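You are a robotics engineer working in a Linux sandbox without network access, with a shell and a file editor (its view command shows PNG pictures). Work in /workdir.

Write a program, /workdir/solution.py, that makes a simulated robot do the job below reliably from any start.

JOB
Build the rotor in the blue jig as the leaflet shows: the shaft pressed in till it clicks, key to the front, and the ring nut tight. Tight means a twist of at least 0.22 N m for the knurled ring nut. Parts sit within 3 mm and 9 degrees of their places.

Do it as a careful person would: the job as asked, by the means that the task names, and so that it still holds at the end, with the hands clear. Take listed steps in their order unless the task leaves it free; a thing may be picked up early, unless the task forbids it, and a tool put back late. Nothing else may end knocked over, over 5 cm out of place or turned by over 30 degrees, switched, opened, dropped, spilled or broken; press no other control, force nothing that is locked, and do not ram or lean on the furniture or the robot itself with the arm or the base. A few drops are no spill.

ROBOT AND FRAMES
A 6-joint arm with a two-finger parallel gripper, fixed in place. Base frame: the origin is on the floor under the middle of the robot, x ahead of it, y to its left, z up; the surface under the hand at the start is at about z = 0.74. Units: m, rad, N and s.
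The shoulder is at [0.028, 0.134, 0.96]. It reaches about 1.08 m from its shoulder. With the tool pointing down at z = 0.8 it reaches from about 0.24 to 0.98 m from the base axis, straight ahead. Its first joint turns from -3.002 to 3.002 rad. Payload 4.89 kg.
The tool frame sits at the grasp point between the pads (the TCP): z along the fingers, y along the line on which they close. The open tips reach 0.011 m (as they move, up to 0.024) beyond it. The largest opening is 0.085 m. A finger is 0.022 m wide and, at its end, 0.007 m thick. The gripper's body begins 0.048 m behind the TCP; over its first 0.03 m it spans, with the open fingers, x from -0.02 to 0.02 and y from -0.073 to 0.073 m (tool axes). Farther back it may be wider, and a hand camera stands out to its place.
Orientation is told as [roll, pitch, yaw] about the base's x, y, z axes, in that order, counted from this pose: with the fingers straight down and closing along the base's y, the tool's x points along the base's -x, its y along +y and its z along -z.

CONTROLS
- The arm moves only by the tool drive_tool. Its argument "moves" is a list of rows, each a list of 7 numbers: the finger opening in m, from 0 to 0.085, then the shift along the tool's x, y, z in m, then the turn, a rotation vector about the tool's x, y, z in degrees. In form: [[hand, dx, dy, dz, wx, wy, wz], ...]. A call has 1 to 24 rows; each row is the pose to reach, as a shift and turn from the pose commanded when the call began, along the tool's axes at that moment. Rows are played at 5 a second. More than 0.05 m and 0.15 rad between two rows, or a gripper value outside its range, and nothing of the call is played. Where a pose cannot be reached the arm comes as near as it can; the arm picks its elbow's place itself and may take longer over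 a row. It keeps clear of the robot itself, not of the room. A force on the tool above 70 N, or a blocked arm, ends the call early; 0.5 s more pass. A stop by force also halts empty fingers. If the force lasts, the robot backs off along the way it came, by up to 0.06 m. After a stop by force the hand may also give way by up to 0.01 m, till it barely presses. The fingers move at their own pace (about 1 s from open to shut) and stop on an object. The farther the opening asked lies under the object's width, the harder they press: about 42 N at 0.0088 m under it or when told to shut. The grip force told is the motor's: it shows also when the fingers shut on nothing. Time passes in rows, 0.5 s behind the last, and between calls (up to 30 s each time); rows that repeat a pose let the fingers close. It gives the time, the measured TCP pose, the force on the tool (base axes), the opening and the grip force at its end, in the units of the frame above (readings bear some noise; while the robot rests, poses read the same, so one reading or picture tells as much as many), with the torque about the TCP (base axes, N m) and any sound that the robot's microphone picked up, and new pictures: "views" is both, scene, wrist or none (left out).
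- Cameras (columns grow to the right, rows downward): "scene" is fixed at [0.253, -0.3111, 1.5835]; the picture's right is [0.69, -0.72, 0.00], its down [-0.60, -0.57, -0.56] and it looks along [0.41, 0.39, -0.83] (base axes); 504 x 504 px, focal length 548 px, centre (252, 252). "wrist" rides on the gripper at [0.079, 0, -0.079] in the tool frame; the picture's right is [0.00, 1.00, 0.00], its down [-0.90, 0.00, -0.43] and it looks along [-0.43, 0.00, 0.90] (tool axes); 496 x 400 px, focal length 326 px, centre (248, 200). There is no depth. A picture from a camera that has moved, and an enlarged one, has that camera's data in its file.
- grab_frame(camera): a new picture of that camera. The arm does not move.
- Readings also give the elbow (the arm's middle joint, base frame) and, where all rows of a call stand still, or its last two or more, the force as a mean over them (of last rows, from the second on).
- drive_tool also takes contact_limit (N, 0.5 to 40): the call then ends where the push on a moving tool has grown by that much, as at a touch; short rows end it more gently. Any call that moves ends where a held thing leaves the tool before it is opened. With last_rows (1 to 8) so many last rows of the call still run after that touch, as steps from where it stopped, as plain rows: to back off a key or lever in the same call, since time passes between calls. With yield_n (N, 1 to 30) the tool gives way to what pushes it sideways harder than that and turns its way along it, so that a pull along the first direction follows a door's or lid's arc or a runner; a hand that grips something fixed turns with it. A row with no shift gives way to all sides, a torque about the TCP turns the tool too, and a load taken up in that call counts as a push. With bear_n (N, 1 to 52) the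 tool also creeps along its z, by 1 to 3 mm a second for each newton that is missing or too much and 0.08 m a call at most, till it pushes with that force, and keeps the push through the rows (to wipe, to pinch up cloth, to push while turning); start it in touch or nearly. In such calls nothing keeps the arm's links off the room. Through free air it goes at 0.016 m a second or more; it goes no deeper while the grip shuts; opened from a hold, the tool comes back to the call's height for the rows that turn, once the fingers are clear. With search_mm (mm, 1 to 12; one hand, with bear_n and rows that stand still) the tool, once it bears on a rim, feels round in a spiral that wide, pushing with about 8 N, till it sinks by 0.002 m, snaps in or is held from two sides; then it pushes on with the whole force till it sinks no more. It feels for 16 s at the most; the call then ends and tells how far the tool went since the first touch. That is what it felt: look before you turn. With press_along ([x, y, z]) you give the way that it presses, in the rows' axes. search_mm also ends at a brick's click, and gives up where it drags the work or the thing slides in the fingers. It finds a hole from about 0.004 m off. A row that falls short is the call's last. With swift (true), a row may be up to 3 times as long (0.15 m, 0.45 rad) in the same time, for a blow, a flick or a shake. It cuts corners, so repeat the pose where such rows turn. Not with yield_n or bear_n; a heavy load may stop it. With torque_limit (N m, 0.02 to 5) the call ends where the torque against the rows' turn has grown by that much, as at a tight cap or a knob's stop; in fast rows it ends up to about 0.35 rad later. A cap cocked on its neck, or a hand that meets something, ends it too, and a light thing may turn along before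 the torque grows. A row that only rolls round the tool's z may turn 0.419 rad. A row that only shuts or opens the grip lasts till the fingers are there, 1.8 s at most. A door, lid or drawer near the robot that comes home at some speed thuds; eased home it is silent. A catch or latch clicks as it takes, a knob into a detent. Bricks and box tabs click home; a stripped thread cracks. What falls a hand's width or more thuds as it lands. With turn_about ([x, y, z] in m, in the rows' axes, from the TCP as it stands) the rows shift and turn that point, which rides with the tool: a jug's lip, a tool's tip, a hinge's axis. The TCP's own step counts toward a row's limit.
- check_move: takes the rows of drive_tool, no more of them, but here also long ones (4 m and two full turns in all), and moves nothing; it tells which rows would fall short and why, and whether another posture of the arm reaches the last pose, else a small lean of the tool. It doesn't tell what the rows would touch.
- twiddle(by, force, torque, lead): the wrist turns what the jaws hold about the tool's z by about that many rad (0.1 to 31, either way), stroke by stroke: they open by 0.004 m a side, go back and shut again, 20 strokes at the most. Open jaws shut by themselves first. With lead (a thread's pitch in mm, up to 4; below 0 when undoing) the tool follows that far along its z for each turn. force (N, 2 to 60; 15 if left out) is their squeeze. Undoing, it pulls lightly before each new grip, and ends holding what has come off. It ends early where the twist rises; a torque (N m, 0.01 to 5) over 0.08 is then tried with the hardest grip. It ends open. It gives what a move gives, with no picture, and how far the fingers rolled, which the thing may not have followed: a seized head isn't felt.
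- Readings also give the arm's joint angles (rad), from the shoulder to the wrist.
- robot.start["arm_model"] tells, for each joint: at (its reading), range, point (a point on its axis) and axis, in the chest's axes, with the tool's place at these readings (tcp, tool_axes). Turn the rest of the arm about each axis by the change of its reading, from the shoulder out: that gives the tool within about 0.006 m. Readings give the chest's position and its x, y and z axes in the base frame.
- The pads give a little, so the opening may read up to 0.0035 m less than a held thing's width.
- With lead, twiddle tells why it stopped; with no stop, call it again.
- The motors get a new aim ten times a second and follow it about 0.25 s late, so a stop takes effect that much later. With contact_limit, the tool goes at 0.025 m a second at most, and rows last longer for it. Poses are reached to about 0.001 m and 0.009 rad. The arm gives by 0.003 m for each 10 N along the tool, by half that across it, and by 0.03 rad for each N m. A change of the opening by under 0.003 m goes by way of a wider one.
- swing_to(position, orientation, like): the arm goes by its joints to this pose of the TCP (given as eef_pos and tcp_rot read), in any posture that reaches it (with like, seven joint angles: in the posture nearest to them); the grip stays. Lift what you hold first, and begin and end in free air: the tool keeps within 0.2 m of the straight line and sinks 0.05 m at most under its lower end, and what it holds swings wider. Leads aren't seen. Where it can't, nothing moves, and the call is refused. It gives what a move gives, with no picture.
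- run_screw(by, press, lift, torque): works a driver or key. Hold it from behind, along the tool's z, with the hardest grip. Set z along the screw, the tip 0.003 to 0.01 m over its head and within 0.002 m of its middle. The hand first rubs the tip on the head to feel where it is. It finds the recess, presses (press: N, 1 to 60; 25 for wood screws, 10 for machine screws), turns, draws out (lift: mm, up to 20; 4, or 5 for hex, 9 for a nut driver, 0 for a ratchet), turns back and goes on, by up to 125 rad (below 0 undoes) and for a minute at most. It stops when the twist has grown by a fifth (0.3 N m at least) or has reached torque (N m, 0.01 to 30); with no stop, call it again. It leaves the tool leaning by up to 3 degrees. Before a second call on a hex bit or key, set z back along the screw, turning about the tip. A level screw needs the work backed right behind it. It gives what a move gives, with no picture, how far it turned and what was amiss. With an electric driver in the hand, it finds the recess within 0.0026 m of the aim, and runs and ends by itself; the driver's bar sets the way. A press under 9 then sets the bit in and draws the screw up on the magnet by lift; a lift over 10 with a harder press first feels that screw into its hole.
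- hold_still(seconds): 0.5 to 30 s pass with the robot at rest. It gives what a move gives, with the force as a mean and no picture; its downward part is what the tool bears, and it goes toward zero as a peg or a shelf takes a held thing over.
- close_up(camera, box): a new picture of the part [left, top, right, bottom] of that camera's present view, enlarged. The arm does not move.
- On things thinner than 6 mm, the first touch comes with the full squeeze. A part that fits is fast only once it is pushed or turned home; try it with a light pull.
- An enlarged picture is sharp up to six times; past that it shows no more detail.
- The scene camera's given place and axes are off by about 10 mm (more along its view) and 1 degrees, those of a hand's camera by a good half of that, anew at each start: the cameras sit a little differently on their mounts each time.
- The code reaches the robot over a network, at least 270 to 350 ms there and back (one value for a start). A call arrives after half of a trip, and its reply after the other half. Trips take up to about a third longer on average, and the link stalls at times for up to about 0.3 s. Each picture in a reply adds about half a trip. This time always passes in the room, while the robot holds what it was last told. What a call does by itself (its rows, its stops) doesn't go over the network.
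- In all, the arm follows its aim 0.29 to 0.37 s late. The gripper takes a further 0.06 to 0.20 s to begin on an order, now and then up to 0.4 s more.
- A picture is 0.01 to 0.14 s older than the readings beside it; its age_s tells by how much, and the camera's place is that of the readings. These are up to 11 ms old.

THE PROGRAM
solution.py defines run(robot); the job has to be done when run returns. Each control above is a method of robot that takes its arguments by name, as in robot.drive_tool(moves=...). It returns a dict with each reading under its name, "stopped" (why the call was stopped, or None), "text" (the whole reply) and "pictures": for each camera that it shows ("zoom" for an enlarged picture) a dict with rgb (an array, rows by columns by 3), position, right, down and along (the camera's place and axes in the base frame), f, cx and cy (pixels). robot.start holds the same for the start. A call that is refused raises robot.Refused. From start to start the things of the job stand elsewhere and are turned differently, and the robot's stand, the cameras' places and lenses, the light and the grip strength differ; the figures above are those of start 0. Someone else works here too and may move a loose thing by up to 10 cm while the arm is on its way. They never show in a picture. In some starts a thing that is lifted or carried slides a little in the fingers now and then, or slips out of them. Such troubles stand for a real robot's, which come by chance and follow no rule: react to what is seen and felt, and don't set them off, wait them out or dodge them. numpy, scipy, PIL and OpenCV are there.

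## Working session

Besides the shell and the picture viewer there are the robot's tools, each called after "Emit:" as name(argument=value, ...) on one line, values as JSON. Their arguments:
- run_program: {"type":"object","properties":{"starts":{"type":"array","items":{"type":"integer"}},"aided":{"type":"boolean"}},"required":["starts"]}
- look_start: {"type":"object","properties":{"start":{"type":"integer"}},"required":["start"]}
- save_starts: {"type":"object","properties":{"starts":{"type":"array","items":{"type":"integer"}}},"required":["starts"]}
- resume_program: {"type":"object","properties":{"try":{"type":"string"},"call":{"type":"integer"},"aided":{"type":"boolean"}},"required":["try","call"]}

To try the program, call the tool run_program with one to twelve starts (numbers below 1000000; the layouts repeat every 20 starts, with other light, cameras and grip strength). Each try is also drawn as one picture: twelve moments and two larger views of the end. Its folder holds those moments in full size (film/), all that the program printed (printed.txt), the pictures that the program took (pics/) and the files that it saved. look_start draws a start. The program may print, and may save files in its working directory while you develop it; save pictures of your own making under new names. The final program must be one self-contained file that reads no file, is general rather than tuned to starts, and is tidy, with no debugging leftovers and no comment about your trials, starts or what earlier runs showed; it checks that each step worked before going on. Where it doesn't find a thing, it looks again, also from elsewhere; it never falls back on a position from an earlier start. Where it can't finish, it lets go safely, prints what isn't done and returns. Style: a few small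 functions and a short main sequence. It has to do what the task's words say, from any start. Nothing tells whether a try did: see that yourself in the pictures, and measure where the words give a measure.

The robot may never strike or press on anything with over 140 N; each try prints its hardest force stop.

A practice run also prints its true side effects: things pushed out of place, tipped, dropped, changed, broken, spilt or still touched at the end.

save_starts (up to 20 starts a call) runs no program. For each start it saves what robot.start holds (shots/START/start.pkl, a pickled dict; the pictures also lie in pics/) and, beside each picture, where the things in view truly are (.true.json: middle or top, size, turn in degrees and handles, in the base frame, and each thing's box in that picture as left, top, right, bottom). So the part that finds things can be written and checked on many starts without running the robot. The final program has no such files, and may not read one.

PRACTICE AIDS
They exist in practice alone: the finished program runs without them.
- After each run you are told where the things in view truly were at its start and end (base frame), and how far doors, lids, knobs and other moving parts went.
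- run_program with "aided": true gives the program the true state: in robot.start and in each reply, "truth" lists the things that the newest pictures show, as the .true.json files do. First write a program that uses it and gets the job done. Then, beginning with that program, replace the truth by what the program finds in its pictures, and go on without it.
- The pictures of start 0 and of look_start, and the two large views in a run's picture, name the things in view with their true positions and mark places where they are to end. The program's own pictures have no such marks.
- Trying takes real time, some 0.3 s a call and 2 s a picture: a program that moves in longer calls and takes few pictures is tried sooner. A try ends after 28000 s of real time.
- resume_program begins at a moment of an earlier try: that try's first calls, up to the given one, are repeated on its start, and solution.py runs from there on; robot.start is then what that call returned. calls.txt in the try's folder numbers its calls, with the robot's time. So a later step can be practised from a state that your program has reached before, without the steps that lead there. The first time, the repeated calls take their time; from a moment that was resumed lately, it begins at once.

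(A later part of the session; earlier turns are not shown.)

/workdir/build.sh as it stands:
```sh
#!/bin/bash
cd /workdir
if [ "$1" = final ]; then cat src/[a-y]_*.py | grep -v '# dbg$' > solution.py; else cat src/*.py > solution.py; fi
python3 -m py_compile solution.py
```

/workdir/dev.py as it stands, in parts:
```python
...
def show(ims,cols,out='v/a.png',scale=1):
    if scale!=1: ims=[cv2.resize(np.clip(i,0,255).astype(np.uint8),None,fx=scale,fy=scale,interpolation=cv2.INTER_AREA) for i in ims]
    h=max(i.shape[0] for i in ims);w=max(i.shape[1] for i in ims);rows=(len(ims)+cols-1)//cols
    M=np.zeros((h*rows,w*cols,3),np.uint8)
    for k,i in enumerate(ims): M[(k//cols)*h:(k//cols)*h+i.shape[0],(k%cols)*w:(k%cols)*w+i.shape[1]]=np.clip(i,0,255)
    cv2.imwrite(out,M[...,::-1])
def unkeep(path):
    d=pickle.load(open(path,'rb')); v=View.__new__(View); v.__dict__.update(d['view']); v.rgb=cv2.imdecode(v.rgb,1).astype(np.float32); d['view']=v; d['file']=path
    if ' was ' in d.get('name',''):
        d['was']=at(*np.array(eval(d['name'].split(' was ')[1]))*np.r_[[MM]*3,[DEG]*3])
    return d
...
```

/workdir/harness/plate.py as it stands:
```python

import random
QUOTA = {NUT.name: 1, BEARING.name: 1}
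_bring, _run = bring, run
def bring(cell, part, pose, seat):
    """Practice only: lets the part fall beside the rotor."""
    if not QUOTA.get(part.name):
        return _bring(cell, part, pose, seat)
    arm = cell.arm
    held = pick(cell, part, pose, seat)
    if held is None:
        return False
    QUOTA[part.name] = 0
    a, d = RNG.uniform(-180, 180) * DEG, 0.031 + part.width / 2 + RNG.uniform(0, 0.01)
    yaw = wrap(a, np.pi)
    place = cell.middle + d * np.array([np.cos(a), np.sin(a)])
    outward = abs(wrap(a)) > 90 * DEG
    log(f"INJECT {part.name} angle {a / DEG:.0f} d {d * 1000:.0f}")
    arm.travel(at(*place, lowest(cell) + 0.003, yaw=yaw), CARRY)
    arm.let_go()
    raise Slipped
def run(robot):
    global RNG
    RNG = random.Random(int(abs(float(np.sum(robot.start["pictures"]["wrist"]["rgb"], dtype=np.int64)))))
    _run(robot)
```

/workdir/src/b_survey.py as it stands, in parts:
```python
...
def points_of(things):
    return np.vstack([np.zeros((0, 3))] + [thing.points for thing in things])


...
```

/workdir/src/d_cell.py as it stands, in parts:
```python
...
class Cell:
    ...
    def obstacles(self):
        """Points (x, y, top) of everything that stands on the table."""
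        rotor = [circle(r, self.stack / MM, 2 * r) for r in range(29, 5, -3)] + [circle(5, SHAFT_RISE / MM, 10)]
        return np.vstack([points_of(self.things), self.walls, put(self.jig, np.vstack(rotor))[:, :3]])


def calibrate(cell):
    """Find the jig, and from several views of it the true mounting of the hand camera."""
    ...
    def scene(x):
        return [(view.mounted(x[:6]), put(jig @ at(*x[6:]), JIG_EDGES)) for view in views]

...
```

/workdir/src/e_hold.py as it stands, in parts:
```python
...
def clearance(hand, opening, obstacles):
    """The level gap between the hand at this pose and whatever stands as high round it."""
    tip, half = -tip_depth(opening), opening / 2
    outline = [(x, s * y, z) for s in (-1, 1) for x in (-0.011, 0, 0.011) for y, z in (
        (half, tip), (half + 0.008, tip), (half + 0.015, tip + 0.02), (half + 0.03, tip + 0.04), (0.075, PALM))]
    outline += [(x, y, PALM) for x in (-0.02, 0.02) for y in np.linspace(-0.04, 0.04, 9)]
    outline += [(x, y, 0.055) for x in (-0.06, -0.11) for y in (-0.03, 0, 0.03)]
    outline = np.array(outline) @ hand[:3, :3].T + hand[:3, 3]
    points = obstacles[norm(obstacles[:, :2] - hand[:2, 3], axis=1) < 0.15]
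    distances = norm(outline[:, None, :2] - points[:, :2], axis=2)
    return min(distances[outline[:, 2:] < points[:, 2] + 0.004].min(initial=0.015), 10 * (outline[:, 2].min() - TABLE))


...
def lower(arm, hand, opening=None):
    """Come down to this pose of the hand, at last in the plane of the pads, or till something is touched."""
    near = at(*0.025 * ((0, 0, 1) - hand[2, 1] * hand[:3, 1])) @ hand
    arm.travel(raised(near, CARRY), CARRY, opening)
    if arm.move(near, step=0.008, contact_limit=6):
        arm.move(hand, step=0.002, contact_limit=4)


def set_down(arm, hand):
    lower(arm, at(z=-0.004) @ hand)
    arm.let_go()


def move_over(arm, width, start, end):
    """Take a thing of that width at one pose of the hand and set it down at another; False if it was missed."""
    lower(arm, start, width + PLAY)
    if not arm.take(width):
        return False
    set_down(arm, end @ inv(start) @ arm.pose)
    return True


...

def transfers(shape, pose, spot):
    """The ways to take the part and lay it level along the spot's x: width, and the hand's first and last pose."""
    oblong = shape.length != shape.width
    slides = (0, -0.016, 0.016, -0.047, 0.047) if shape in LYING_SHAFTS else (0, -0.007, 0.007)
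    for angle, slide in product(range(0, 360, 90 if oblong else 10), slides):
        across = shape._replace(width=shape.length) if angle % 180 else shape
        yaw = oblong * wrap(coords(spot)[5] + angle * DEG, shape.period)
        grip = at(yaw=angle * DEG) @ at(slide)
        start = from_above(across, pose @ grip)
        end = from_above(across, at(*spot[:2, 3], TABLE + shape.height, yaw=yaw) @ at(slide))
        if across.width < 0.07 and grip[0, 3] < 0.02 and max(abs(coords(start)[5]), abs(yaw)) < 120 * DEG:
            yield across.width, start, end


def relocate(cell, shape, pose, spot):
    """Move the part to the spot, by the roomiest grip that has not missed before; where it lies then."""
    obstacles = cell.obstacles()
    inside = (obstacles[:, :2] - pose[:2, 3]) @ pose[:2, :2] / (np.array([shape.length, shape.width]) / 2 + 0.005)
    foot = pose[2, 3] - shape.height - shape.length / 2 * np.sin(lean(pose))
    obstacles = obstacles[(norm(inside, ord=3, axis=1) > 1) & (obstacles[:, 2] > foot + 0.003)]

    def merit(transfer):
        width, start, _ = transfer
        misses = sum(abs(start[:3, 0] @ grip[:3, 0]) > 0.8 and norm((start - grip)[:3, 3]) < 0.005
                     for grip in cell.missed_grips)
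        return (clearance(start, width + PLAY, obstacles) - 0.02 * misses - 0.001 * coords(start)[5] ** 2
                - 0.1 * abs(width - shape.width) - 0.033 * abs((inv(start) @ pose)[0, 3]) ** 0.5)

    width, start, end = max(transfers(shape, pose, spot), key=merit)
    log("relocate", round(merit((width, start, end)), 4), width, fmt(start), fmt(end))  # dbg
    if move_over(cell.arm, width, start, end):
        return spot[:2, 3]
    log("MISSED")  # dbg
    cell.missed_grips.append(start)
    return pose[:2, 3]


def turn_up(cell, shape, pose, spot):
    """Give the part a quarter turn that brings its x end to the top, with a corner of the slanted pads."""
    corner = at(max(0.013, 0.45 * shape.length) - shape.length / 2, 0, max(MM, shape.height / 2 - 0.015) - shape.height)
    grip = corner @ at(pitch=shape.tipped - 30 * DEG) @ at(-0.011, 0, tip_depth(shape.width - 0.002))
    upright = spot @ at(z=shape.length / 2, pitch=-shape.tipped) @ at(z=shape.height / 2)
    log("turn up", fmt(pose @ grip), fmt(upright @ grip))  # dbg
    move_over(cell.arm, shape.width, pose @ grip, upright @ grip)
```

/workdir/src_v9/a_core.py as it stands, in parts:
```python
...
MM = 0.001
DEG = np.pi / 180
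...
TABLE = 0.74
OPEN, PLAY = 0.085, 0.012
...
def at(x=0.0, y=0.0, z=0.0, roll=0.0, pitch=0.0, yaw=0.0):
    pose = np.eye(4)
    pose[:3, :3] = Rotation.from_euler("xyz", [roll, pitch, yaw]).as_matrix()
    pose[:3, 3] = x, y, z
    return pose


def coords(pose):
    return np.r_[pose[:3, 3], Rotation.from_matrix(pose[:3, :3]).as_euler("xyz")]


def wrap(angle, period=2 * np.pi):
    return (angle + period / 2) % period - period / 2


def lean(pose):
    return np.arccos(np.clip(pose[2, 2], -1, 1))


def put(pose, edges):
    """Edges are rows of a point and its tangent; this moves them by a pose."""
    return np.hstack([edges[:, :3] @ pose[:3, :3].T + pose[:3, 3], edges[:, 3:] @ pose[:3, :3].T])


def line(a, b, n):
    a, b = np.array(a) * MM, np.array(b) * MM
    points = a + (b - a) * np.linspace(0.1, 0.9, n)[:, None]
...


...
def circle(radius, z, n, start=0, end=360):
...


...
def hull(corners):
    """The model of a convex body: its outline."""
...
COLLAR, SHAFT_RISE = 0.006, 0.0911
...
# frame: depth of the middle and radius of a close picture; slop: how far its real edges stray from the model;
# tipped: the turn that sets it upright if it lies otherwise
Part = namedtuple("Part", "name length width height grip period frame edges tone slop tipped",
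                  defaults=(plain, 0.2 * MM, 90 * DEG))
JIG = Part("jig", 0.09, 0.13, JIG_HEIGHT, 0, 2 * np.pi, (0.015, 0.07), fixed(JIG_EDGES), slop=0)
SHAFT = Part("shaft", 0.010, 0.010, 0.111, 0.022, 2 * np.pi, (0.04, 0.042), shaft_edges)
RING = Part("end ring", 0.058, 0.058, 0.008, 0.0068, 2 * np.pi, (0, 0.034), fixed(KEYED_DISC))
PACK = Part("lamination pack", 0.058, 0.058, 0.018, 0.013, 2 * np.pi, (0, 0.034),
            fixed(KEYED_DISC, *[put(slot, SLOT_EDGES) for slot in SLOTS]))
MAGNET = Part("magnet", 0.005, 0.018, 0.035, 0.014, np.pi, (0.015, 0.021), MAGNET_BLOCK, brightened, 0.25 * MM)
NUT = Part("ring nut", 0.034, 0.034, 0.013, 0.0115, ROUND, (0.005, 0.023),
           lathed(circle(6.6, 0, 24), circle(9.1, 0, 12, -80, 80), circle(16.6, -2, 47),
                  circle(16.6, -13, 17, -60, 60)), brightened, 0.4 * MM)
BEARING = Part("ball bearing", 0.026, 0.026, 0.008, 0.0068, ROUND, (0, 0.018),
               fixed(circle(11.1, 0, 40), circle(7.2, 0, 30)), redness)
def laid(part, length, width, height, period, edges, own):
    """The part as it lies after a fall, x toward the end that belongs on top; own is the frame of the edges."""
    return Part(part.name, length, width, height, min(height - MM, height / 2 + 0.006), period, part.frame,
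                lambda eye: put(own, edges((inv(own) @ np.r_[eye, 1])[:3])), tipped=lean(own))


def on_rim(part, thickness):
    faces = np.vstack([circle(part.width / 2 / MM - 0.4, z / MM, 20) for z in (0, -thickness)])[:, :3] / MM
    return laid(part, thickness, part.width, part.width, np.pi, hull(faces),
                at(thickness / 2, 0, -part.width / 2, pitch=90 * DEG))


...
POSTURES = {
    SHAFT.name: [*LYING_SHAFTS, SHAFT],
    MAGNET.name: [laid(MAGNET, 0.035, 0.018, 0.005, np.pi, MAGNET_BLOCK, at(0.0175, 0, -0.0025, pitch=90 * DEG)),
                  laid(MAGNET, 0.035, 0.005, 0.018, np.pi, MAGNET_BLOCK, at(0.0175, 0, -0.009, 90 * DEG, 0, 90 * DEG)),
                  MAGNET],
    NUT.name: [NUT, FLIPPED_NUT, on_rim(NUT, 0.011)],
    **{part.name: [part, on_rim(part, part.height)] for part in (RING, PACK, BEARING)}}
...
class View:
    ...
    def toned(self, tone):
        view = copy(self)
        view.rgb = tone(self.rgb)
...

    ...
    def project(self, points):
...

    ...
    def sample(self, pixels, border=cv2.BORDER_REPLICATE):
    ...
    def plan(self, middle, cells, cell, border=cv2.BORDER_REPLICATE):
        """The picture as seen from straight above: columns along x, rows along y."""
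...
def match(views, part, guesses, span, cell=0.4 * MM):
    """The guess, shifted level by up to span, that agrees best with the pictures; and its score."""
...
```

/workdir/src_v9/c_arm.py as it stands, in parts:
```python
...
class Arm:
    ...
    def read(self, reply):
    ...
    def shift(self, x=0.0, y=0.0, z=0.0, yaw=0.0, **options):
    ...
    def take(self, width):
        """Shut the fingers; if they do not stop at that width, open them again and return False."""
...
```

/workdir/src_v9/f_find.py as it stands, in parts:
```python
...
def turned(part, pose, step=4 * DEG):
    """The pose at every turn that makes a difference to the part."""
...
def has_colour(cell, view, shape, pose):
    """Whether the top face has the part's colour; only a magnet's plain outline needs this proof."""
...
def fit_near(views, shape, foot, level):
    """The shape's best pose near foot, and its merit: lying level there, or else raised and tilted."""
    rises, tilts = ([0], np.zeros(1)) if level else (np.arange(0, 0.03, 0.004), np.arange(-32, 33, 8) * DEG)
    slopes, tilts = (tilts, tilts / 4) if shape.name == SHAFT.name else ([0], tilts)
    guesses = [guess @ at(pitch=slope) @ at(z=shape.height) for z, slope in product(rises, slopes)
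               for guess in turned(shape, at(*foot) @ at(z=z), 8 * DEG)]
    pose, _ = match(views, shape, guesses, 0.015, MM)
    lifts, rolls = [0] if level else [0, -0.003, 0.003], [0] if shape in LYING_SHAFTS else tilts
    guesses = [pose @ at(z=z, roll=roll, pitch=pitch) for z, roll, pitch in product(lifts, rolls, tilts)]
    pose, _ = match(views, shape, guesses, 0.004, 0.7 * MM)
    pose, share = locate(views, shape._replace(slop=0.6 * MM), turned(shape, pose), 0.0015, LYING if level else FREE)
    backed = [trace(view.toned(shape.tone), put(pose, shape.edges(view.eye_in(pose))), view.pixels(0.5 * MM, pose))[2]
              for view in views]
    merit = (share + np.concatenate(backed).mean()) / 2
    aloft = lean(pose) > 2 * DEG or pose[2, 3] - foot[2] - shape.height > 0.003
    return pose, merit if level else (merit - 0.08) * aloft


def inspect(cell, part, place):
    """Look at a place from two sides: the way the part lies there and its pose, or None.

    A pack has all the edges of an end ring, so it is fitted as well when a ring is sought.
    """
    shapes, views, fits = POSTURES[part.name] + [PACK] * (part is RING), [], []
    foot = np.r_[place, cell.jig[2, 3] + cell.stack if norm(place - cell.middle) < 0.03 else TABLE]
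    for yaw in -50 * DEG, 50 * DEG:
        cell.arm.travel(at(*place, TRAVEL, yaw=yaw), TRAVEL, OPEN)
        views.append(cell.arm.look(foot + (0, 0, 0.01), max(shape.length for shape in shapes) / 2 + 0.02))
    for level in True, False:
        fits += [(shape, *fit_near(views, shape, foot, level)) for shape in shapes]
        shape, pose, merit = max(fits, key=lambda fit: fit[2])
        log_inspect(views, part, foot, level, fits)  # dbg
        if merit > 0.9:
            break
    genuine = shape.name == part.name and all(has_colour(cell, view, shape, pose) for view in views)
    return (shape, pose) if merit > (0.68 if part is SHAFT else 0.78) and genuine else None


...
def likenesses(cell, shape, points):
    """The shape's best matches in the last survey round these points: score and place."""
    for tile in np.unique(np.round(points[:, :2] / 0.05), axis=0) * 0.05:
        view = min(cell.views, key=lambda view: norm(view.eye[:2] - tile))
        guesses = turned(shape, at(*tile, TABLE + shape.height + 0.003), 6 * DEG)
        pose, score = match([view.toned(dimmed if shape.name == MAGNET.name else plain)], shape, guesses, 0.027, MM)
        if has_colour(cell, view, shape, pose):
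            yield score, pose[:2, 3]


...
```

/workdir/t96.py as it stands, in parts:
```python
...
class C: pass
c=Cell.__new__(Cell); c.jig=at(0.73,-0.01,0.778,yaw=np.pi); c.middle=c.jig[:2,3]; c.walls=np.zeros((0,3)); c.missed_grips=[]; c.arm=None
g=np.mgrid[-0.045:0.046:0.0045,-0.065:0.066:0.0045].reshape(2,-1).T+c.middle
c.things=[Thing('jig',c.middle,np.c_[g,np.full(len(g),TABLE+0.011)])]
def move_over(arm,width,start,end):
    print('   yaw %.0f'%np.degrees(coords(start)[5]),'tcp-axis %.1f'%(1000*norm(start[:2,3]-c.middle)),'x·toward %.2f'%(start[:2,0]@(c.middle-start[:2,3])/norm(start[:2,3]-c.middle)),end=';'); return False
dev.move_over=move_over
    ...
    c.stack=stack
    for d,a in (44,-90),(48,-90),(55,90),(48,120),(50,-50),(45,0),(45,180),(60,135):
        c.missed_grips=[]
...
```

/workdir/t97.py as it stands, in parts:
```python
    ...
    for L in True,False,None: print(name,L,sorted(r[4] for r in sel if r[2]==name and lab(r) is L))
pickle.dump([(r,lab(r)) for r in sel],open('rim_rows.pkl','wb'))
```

```bash
cd /workdir && cat > t98.py <<'E'
from dev import *
rows=pickle.load(open('rim_rows.pkl','rb'))
P={p.name:p for p in (NUT,BEARING,RING,PACK)}
def rim2(part,thickness,radii,n,inset=0.4):
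    outline=hull(np.vstack([circle(part.width/2/MM-inset,z/MM,20) for z in (0,-thickness)])[:,:3]/MM)
    def edges(eye): return np.vstack([outline(eye)]+[circle(r,-thickness/MM*(eye[2]<-thickness/2),n) for r in radii])
    return laid(part,thickness,part.width,part.width,np.pi,edges,at(thickness/2,0,-part.width/2,pitch=90*DEG))
for r,L in sorted(rows,key=lambda x:(x[0][2],x[1])):
    d,n,name=r[:3]; part=P[name]
    a=unkeep(f'{d}/fit{n:03d}.pkl'); b=unkeep(f'{d}/side{n:03d}.pkl'); views=[a['view'],b['view']]
    t=0.011 if part is NUT else part.height
    out=[]
    for shape in POSTURES[name][-1], rim2(part,t,[6.4 if part is NUT else 7.2],30), rim2(part,t,[6.4 if part is NUT else 7.2],30,0):
        out.append(fit_near(views,shape,b['foot'],True))
    pose=out[0][0]; shape=POSTURES[name][-1]
    grid=np.mgrid[-0.2:0.2:7j,-0.2:0.2:7j].T*(shape.length,shape.width)
    br=[np.median(v.sample(v.project(grid@pose[:3,:2].T+pose[:3,3]))[...,1])/np.median(v.rgb[...,1]) for v in views]
    red=[np.percentile(v.rgb[...,0]-v.rgb[...,1],99.8) for v in views]
    print(name,L,d[5:],n,[round(float(o[1]),2) for o in out],np.round(br,2),np.round(red))
E
python3 t98.py
```

```text
ball bearing False 027_start12 153 [0.74, 0.6, 0.64] [1.88 1.84] [5. 5.]
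ball bearing False 027_start12 217 [0.7, 0.53, 0.53] [1.98 1.93] [5. 5.]
ball bearing False 028_start19 211 [0.69, 0.51, 0.47] [1.71 1.71] [5. 5.]
ball bearing False 028_start9 123 [0.74, 0.55, 0.53] [1.83 1.88] [-2. -3.]
ball bearing False 028_start9 163 [0.77, 0.63, 0.54] [1.82 1.88] [ 1. -2.]
ball bearing False 040_start45 63 [0.77, 0.61, 0.62] [1.93 1.99] [-1.  0.]
ball bearing False 040_start45 101 [0.68, 0.59, 0.52] [1.79 1.82] [-1.  0.]
ball bearing False 040_start51 62 [0.74, 0.54, 0.58] [1.94 2.02] [-3. -3.]
ball bearing False 040_start51 64 [0.69, 0.52, 0.63] [1.8  1.77] [-4. -3.]
ball bearing True 040_start50 58 [0.79, 0.75, 0.72] [1.72 2.02] [42.  4.]
ball bearing True 040_start50 60 [0.81, 0.82, 0.82] [1.59 1.61] [36. 39.]
lamination pack True 028_start8 41 [0.73, 0.75, 0.77] [1.52 1.37] [0. 0.]
lamination pack True 028_start8 59 [0.82, 0.81, 0.87] [1.5  1.41] [0. 0.]
lamination pack True 028_start8 61 [0.84, 0.88, 0.88] [1.37 1.37] [ 0. -2.]
ring nut False 027_start10 134 [0.68, 0.61, 0.62] [1.85 0.67] [20. 19.]
ring nut False 027_start10 144 [0.71, 0.58, 0.54] [1.81 0.86] [19. 20.]
ring nut False 027_start10 166 [0.74, 0.64, 0.57] [0.81 1.95] [20. 19.]
ring nut False 027_start10 170 [0.69, 0.63, 0.61] [1.84 0.66] [18. 19.]
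ring nut False 027_start10 172 [0.67, 0.52, 0.53] [1.84 1.35] [18. 20.]
ring nut False 027_start10 174 [0.77, 0.59, 0.52] [1.8  1.63] [20. 20.]
ring nut False 028_start14 111 [0.75, 0.63, 0.62] [1.84 1.82] [-2.  1.]
ring nut False 040_start41 55 [0.75, 0.61, 0.59] [1.79 1.94] [-5. -6.]
ring nut False 040_start41 67 [0.69, 0.58, 0.54] [1.89 1.86] [-5. -5.]
ring nut False 040_start41 93 [0.75, 0.6, 0.53] [1.84 1.93] [-5. -6.]
ring nut False 040_start41 103 [0.69, 0.56, 0.54] [1.9  1.88] [-4. -4.]
ring nut False 040_start42 82 [0.69, 0.62, 0.56] [1.13 2.02] [1. 1.]
ring nut False 040_start42 86 [0.75, 0.63, 0.57] [1.71 0.81] [1. 1.]
ring nut False 040_start43 64 [0.73, 0.63, 0.51] [0.84 1.91] [14. 15.]
ring nut False 040_start43 102 [0.75, 0.63, 0.54] [0.81 1.91] [14. 16.]
ring nut False 040_start46 63 [0.74, 0.62, 0.58] [0.89 1.93] [-3. -4.]
ring nut False 040_start46 73 [0.81, 0.59, 0.55] [1.84 1.86] [-3. -2.]
ring nut False 040_start46 83 [0.75, 0.65, 0.61] [1.85 0.69] [-3. -2.]
ring nut False 040_start46 87 [0.82, 0.64, 0.54] [1.81 1.83] [-3. -2.]
ring nut False 040_start46 103 [0.75, 0.63, 0.55] [1.77 1.77] [-3. -2.]
ring nut True 028_start18 138 [0.99, 0.93, 0.94] [0.6  0.62] [2. 2.]
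ring nut True 028_start19 89 [0.91, 0.88, 0.94] [0.52 0.53] [4. 5.]
ring nut True 028_start19 90 [0.97, 0.93, 0.92] [0.48 0.47] [1. 2.]
ring nut True 028_start19 92 [0.94, 0.94, 0.96] [0.54 0.53] [1. 3.]
ring nut True 028_start3 76 [0.96, 0.92, 0.94] [0.49 0.45] [-2. -1.]
ring nut True 040_start48 87 [0.91, 0.89, 0.96] [0.57 0.57] [-2. -2.]
```

```bash
cd /workdir && cat > t99.py <<'E'
from dev import *
ims=[]
for k in range(3):
    d=unkeep(f'runs/040_start46/survey07_{k}.pkl'); v=d['view']; print(v.eye)
    ims.append(cv2.resize(v.plan(np.array([0.63,-0.06,0.756]),100,MM),None,fx=2,fy=2))
show(ims,3)
E
python3 t99.py; sed -n '/INJECT/,$p' runs/040_start46/log.txt | grep -E "^likely"
```

```text
[0.639 0.184 1.202]
[ 0.652 -0.104  1.201]
[ 0.645 -0.373  1.205]
likely [[574.0, -352.0], [709.0, 111.0], [689.0, -181.0], [688.0, -367.0], [665.0, -48.0], [703.0, 131.0], [673.0, -275.0], [688.0, -343.0], [660.0, -10.0]]
likely [[570.0, -354.0], [709.0, 111.0], [689.0, -181.0], [689.0, -366.0], [710.0, 142.0], [689.0, -343.0], [674.0, -275.0], [595.0, -106.0], [694.0, -206.0]]
likely [[574.0, -352.0], [709.0, 111.0], [688.0, -181.0], [688.0, -367.0], [710.0, 141.0], [595.0, -106.0], [674.0, -206.0], [664.0, -50.0], [661.0, -112.0]]
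likely [[723.0, 49.0], [569.0, -348.0], [609.0, -20.0], [594.0, -73.0], [699.0, 73.0], [714.0, 111.0], [775.0, 49.0], [707.0, 140.0], [597.0, -111.0]]
likely [[574.0, -352.0], [627.0, -14.0], [691.0, -181.0], [688.0, -367.0], [673.0, -323.0], [714.0, 140.0], [597.0, -48.0], [710.0, 111.0], [661.0, -112.0]]
```

View /workdir/v/a.png

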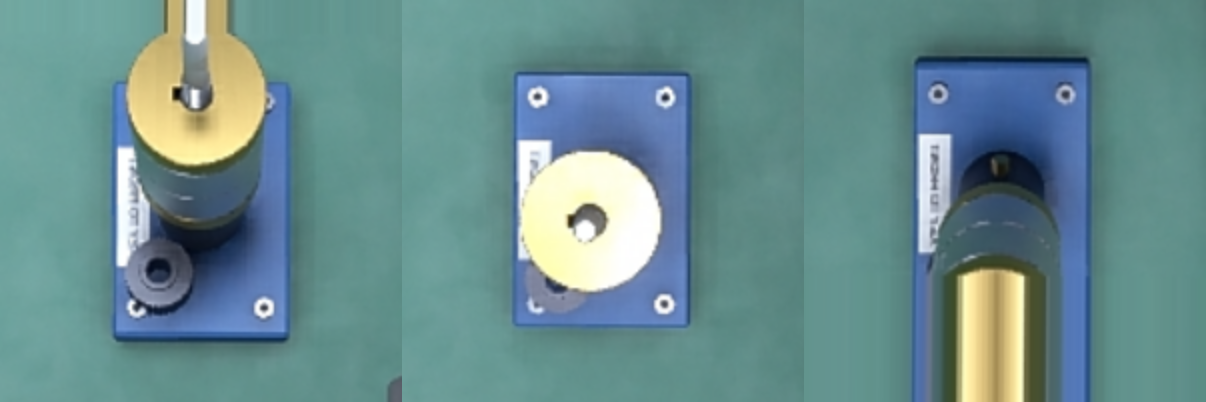

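```bash
cd /workdir && python3 - <<'E'
import re
def sub(f,a,b):
    s=open(f).read(); assert s.count(a)==1,(f,a,s.count(a)); open(f,'w').write(s.replace(a,b))
A,D,E_,F='src/a_core.py','src/d_cell.py','src/e_hold.py','src/f_find.py'
sub(A,'''def on_rim(part, thickness):
    faces = np.vstack([circle(part.width / 2 / MM - 0.4, z / MM, 20) for z in (0, -thickness)])[:, :3] / MM
    return laid(part, thickness, part.width, part.width, np.pi, hull(faces),
                at(thickness / 2, 0, -part.width / 2, pitch=90 * DEG))
''','''def on_rim(part, thickness, bore=7.2):
    """A disc that stands on its rim: its outline, and the bore in the face that shows."""
    outline = hull(np.vstack([circle(part.width / 2 / MM, z / MM, 20) for z in (0, -thickness)])[:, :3] / MM)
    return laid(part, thickness, part.width, part.width, np.pi,
                lambda eye: np.vstack([outline(eye), circle(bore, -thickness / MM * (eye[2] < -thickness / 2), 30)]),
                at(thickness / 2, 0, -part.width / 2, pitch=90 * DEG))._replace(proof=0.69)
''')
sub(A,'on_rim(NUT, 0.011)]','on_rim(NUT, 0.011, 6.4)]')
sub(A,'''# tipped: the turn that sets it upright if it lies otherwise
Part = namedtuple("Part", "name length width height grip period frame edges tone slop tipped",
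                  defaults=(plain, 0.2 * MM, 90 * DEG))''','''# tipped: the turn that sets it upright if it lies otherwise; proof: the least merit of a fit that is believed
Part = namedtuple("Part", "name length width height grip period frame edges tone slop tipped proof",
                  defaults=(plain, 0.2 * MM, 90 * DEG, 0.78))''')
sub(A,'(0.04, 0.042), shaft_edges)','(0.04, 0.042), shaft_edges, proof=0.68)')
sub(A,'[:3])), tipped=lean(own))','[:3])), tipped=lean(own), proof=part.proof)')
sub(F,'merit > (0.68 if part is SHAFT else 0.78) and','merit > shape.proof and')
sub(F,'''    aloft = lean(pose) > 2 * DEG or pose[2, 3] - foot[2] - shape.height > 0.003
    return pose, merit if level else (merit - 0.08) * aloft''','''    aloft = lean(pose) > 2 * DEG or pose[2, 3] - foot[2] - shape.height > 0.003
    return pose, merit if level else (merit - 0.08) * (aloft and lean(pose) < 50 * DEG)''')
sub(F,'''    foot = np.r_[place, cell.jig[2, 3] + cell.stack if norm(place - cell.middle) < 0.03 else TABLE]
    for yaw in -50 * DEG, 50 * DEG:
''','''    x, y = cell.middle - place
    foot = np.r_[place, cell.jig[2, 3] + cell.stack if np.hypot(x, y) < 0.03 else TABLE]
    heading = np.arctan2(y, x) if 0.03 < np.hypot(x, y) < 0.09 else 0
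    for yaw in np.clip(wrap(heading + np.array([-50, 50]) * DEG), -140 * DEG, 140 * DEG):
''')
sub(F,'''    """Look at a place from two sides: the way the part lies there and its pose, or None.
''','''    """Look at a place from two sides that the rotor leaves open: the way the part lies there and its pose, or None.
''')
sub(F,'''        view = min(cell.views, key=lambda view: norm(view.eye[:2] - tile))
        guesses = turned(shape, at(*tile, TABLE + shape.height + 0.003), 6 * DEG)
        pose, score = match([view.toned(dimmed if shape.name == MAGNET.name else plain)], shape, guesses, 0.027, MM)
        if has_colour(cell, view, shape, pose):
            yield score, pose[:2, 3]
''','''        views = sorted(cell.views, key=lambda view: norm(view.eye[:2] - tile))
        guesses = turned(shape, at(*tile, TABLE + shape.height + 0.003), 6 * DEG)
        for view in views[:2 if norm(tile - cell.middle) < 0.08 else 1]:
            pose, score = match([view.toned(dimmed if shape.name == MAGNET.name else plain)], shape, guesses, 0.027, MM)
            if has_colour(cell, view, shape, pose):
                yield score, pose[:2, 3]
''')
sub(D,'''        rotor = [circle(r, self.stack / MM, 2 * r) for r in range(29, 5, -3)] + [circle(5, SHAFT_RISE / MM, 10)]
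        return np.vstack([points_of(self.things), self.walls, put(self.jig, np.vstack(rotor))[:, :3]])
''','''        rotor = [circle(r, self.stack / MM, 2 * r) for r in range(29, 5, -3)] + [circle(5, SHAFT_RISE / MM, 10)]
        plate = [line((x, -75, -27), (x, 75, -27), 30) for x in range(-40, 41, 4)]
        others = [thing for thing in self.things if norm(thing.place - self.middle) > 0.025]
        return np.vstack([points_of(others), self.walls, put(self.jig, np.vstack(rotor + plate))[:, :3]])
''')
sub(E_,'''    """The level gap between the hand at this pose and whatever stands as high round it."""''',
'''    """The level gap between the hand at this pose and whatever stands as high round it; below 0 by their overlap."""''')
sub(E_,'''    return min(distances[outline[:, 2:] < points[:, 2] + 0.004].min(initial=0.015), 10 * (outline[:, 2].min() - TABLE))
''','''    room = distances.min(1, where=outline[:, 2:] < points[:, 2] + 0.004, initial=0.015)
    return min(room.min() - 0.003 * np.sum(room < 0.0025), 10 * (outline[:, 2].min() - TABLE))
''')
sub(E_,'''def move_over(arm, width, start, end):
    """Take a thing of that width at one pose of the hand and set it down at another; False if it was missed."""
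    lower(arm, start, width + PLAY)
    if not arm.take(width):
        return False
    set_down(arm, end @ inv(start) @ arm.pose)
    return True
''','''def move_over(cell, width, start, end):
    """Take a thing of that width at one pose of the hand and set it down at another; False if it was missed."""
    arm, outward = cell.arm, start[:2, 3] - cell.middle
    lower(arm, start, width + PLAY)
    if not arm.take(width):
        return False
    end = end @ inv(start) @ arm.pose
    if norm(outward) < 0.07 and start[2, 3] < cell.jig[2, 3] + cell.stack:
        arm.shift(*0.012 * outward / norm(outward), 0.01, step=0.004, contact_limit=10)
    set_down(arm, end)
    return True
''')
sub(E_,'move_over(cell.arm, width, start, end)','move_over(cell, width, start, end)')
sub(E_,'move_over(cell.arm, shape.width','move_over(cell, shape.width')
sub(E_,'''def transfers(shape, pose, spot):
    """The ways to take the part and lay it level along the spot's x: width, and the hand's first and last pose."""''','''def transfers(shape, pose, spot, heading):
    """The ways to take the part and lay it level along the spot's x: width, and the hand's first and last pose.

    The wrist turns either way from the arm's heading.
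    """''')
sub(E_,'max(abs(coords(start)[5]), abs(yaw)) < 120 * DEG:','abs(coords(start)[5] - heading) < 168 * DEG and abs(yaw) < 120 * DEG:')
sub(E_,'max(transfers(shape, pose, spot), key=merit)','max(transfers(shape, pose, spot, cell.arm.reply["joint angles"][0]), key=merit)')
E
python3 - <<'E'
import re
s=open('/workdir/t96.py').read()
s=s.replace("c.arm=None","c.arm=types.SimpleNamespace(reply={'joint angles':[-0.2]})").replace("(50,-50),(45,0)","(50,-50),(46,46),(45,0)")
s=s.replace("def move_over(arm,width,start,end):\n    print('   yaw","def move_over(arm,width,start,end):\n    print('   c%.0f'%(1000*clearance(start,width+PLAY,(o:=c.obstacles())[o[:,2]>0.755])),'yaw")
open('/workdir/t96.py','w').write(s)
E
python3 t96.py | grep -v "^$"; grep -n "plate\|41\b" src/a_core.py | head; python3 - <<'E'
import json,glob
for t in json.load(open(glob.glob('/workdir/shots/0/pics/*scene.true.json')[0])).get('things',[]) if isinstance(json.load(open(glob.glob('/workdir/shots/0/pics/*scene.true.json')[0])),dict) else json.load(open(glob.glob('/workdir/shots/0/pics/*scene.true.json')[0])):
    if 'jig' in t['name']: print(t)
E
```

```text
ball bearing 44 -90:    c-1 yaw 90 tcp-axis 51.0 x·toward 1.00;   c-8 yaw 90 tcp-axis 44.0 x·toward 1.00;   c-1 yaw 90 tcp-axis 51.0 x·toward 1.00;
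ball bearing 48 -90:    c6 yaw 90 tcp-axis 55.0 x·toward 1.00;   c-8 yaw 80 tcp-axis 48.0 x·toward 0.98;   c-8 yaw 50 tcp-axis 53.6 x·toward 0.82;
ball bearing 55 90:    c13 yaw -90 tcp-axis 62.0 x·toward 1.00;   c6 yaw -90 tcp-axis 55.0 x·toward 1.00;   c-5 yaw -40 tcp-axis 59.7 x·toward 0.71;
ball bearing 48 120:    c6 yaw -60 tcp-axis 55.0 x·toward 1.00;   c-8 yaw -50 tcp-axis 48.0 x·toward 0.98;   c-9 yaw -20 tcp-axis 53.6 x·toward 0.82;
ball bearing 50 -50:    c7 yaw 120 tcp-axis 56.9 x·toward 0.99;   c-4 yaw -50 tcp-axis 50.0 x·toward -1.00;   c-11 yaw -10 tcp-axis 55.5 x·toward -0.82;
ball bearing 46 46:    c4 yaw -130 tcp-axis 53.0 x·toward 1.00;   c-14 yaw 10 tcp-axis 51.8 x·toward -0.85;   c-12 yaw -120 tcp-axis 46.0 x·toward 0.97;
ball bearing 45 0:    c3 yaw -170 tcp-axis 51.9 x·toward 0.99;   c-11 yaw 0 tcp-axis 45.0 x·toward -1.00;   c-18 yaw -30 tcp-axis 51.2 x·toward -0.90;
ball bearing 45 180:    c3 yaw 0 tcp-axis 52.0 x·toward 1.00;   c-8 yaw 0 tcp-axis 45.0 x·toward 1.00;   c-14 yaw 0 tcp-axis 38.0 x·toward 1.00;
ball bearing 60 135:    c15 yaw -30 tcp-axis 66.8 x·toward 0.97;   c11 yaw -40 tcp-axis 60.0 x·toward 1.00;   c13 yaw -70 tcp-axis 66.4 x·toward 0.92;
ring nut 44 -90:    c-1 yaw 90 tcp-axis 51.0 x·toward 1.00;   c-8 yaw 90 tcp-axis 44.0 x·toward 1.00;   c-17 yaw 50 tcp-axis 49.6 x·toward 0.82;
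ring nut 48 -90:    c6 yaw 90 tcp-axis 55.0 x·toward 1.00;   c-8 yaw 90 tcp-axis 48.0 x·toward 1.00;   c-8 yaw 50 tcp-axis 53.6 x·toward 0.82;
ring nut 55 90:    c13 yaw -90 tcp-axis 62.0 x·toward 1.00;   c6 yaw -90 tcp-axis 55.0 x·toward 1.00;   c-5 yaw -40 tcp-axis 59.7 x·toward 0.71;
ring nut 48 120:    c6 yaw -60 tcp-axis 55.0 x·toward 1.00;   c-9 yaw -70 tcp-axis 48.0 x·toward 0.98;   c-14 yaw -30 tcp-axis 48.0 x·toward 0.87;
ring nut 50 -50:    c7 yaw 120 tcp-axis 56.9 x·toward 0.99;   c-5 yaw 120 tcp-axis 50.0 x·toward 0.98;   c-11 yaw -10 tcp-axis 55.5 x·toward -0.82;
ring nut 46 46:    c4 yaw -130 tcp-axis 53.0 x·toward 1.00;   c-12 yaw -120 tcp-axis 46.0 x·toward 0.97;   c-14 yaw 10 tcp-axis 51.8 x·toward -0.85;
ring nut 45 0:    c3 yaw -170 tcp-axis 51.9 x·toward 0.99;   c-11 yaw 0 tcp-axis 45.0 x·toward -1.00;   c-20 yaw -40 tcp-axis 50.6 x·toward -0.82;
ring nut 45 180:    c3 yaw 0 tcp-axis 52.0 x·toward 1.00;   c-8 yaw 0 tcp-axis 45.0 x·toward 1.00;   c-17 yaw -40 tcp-axis 50.6 x·toward 0.82;
ring nut 60 135:    c15 yaw -30 tcp-axis 66.8 x·toward 0.97;   c11 yaw -40 tcp-axis 60.0 x·toward 1.00;   c13 yaw -70 tcp-axis 66.4 x·toward 0.92;
```

```bash
cd /workdir && ./build.sh && cat harness/plate.py >> solution.py && python3 -m py_compile solution.py && echo ok
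```

```text
ok
```

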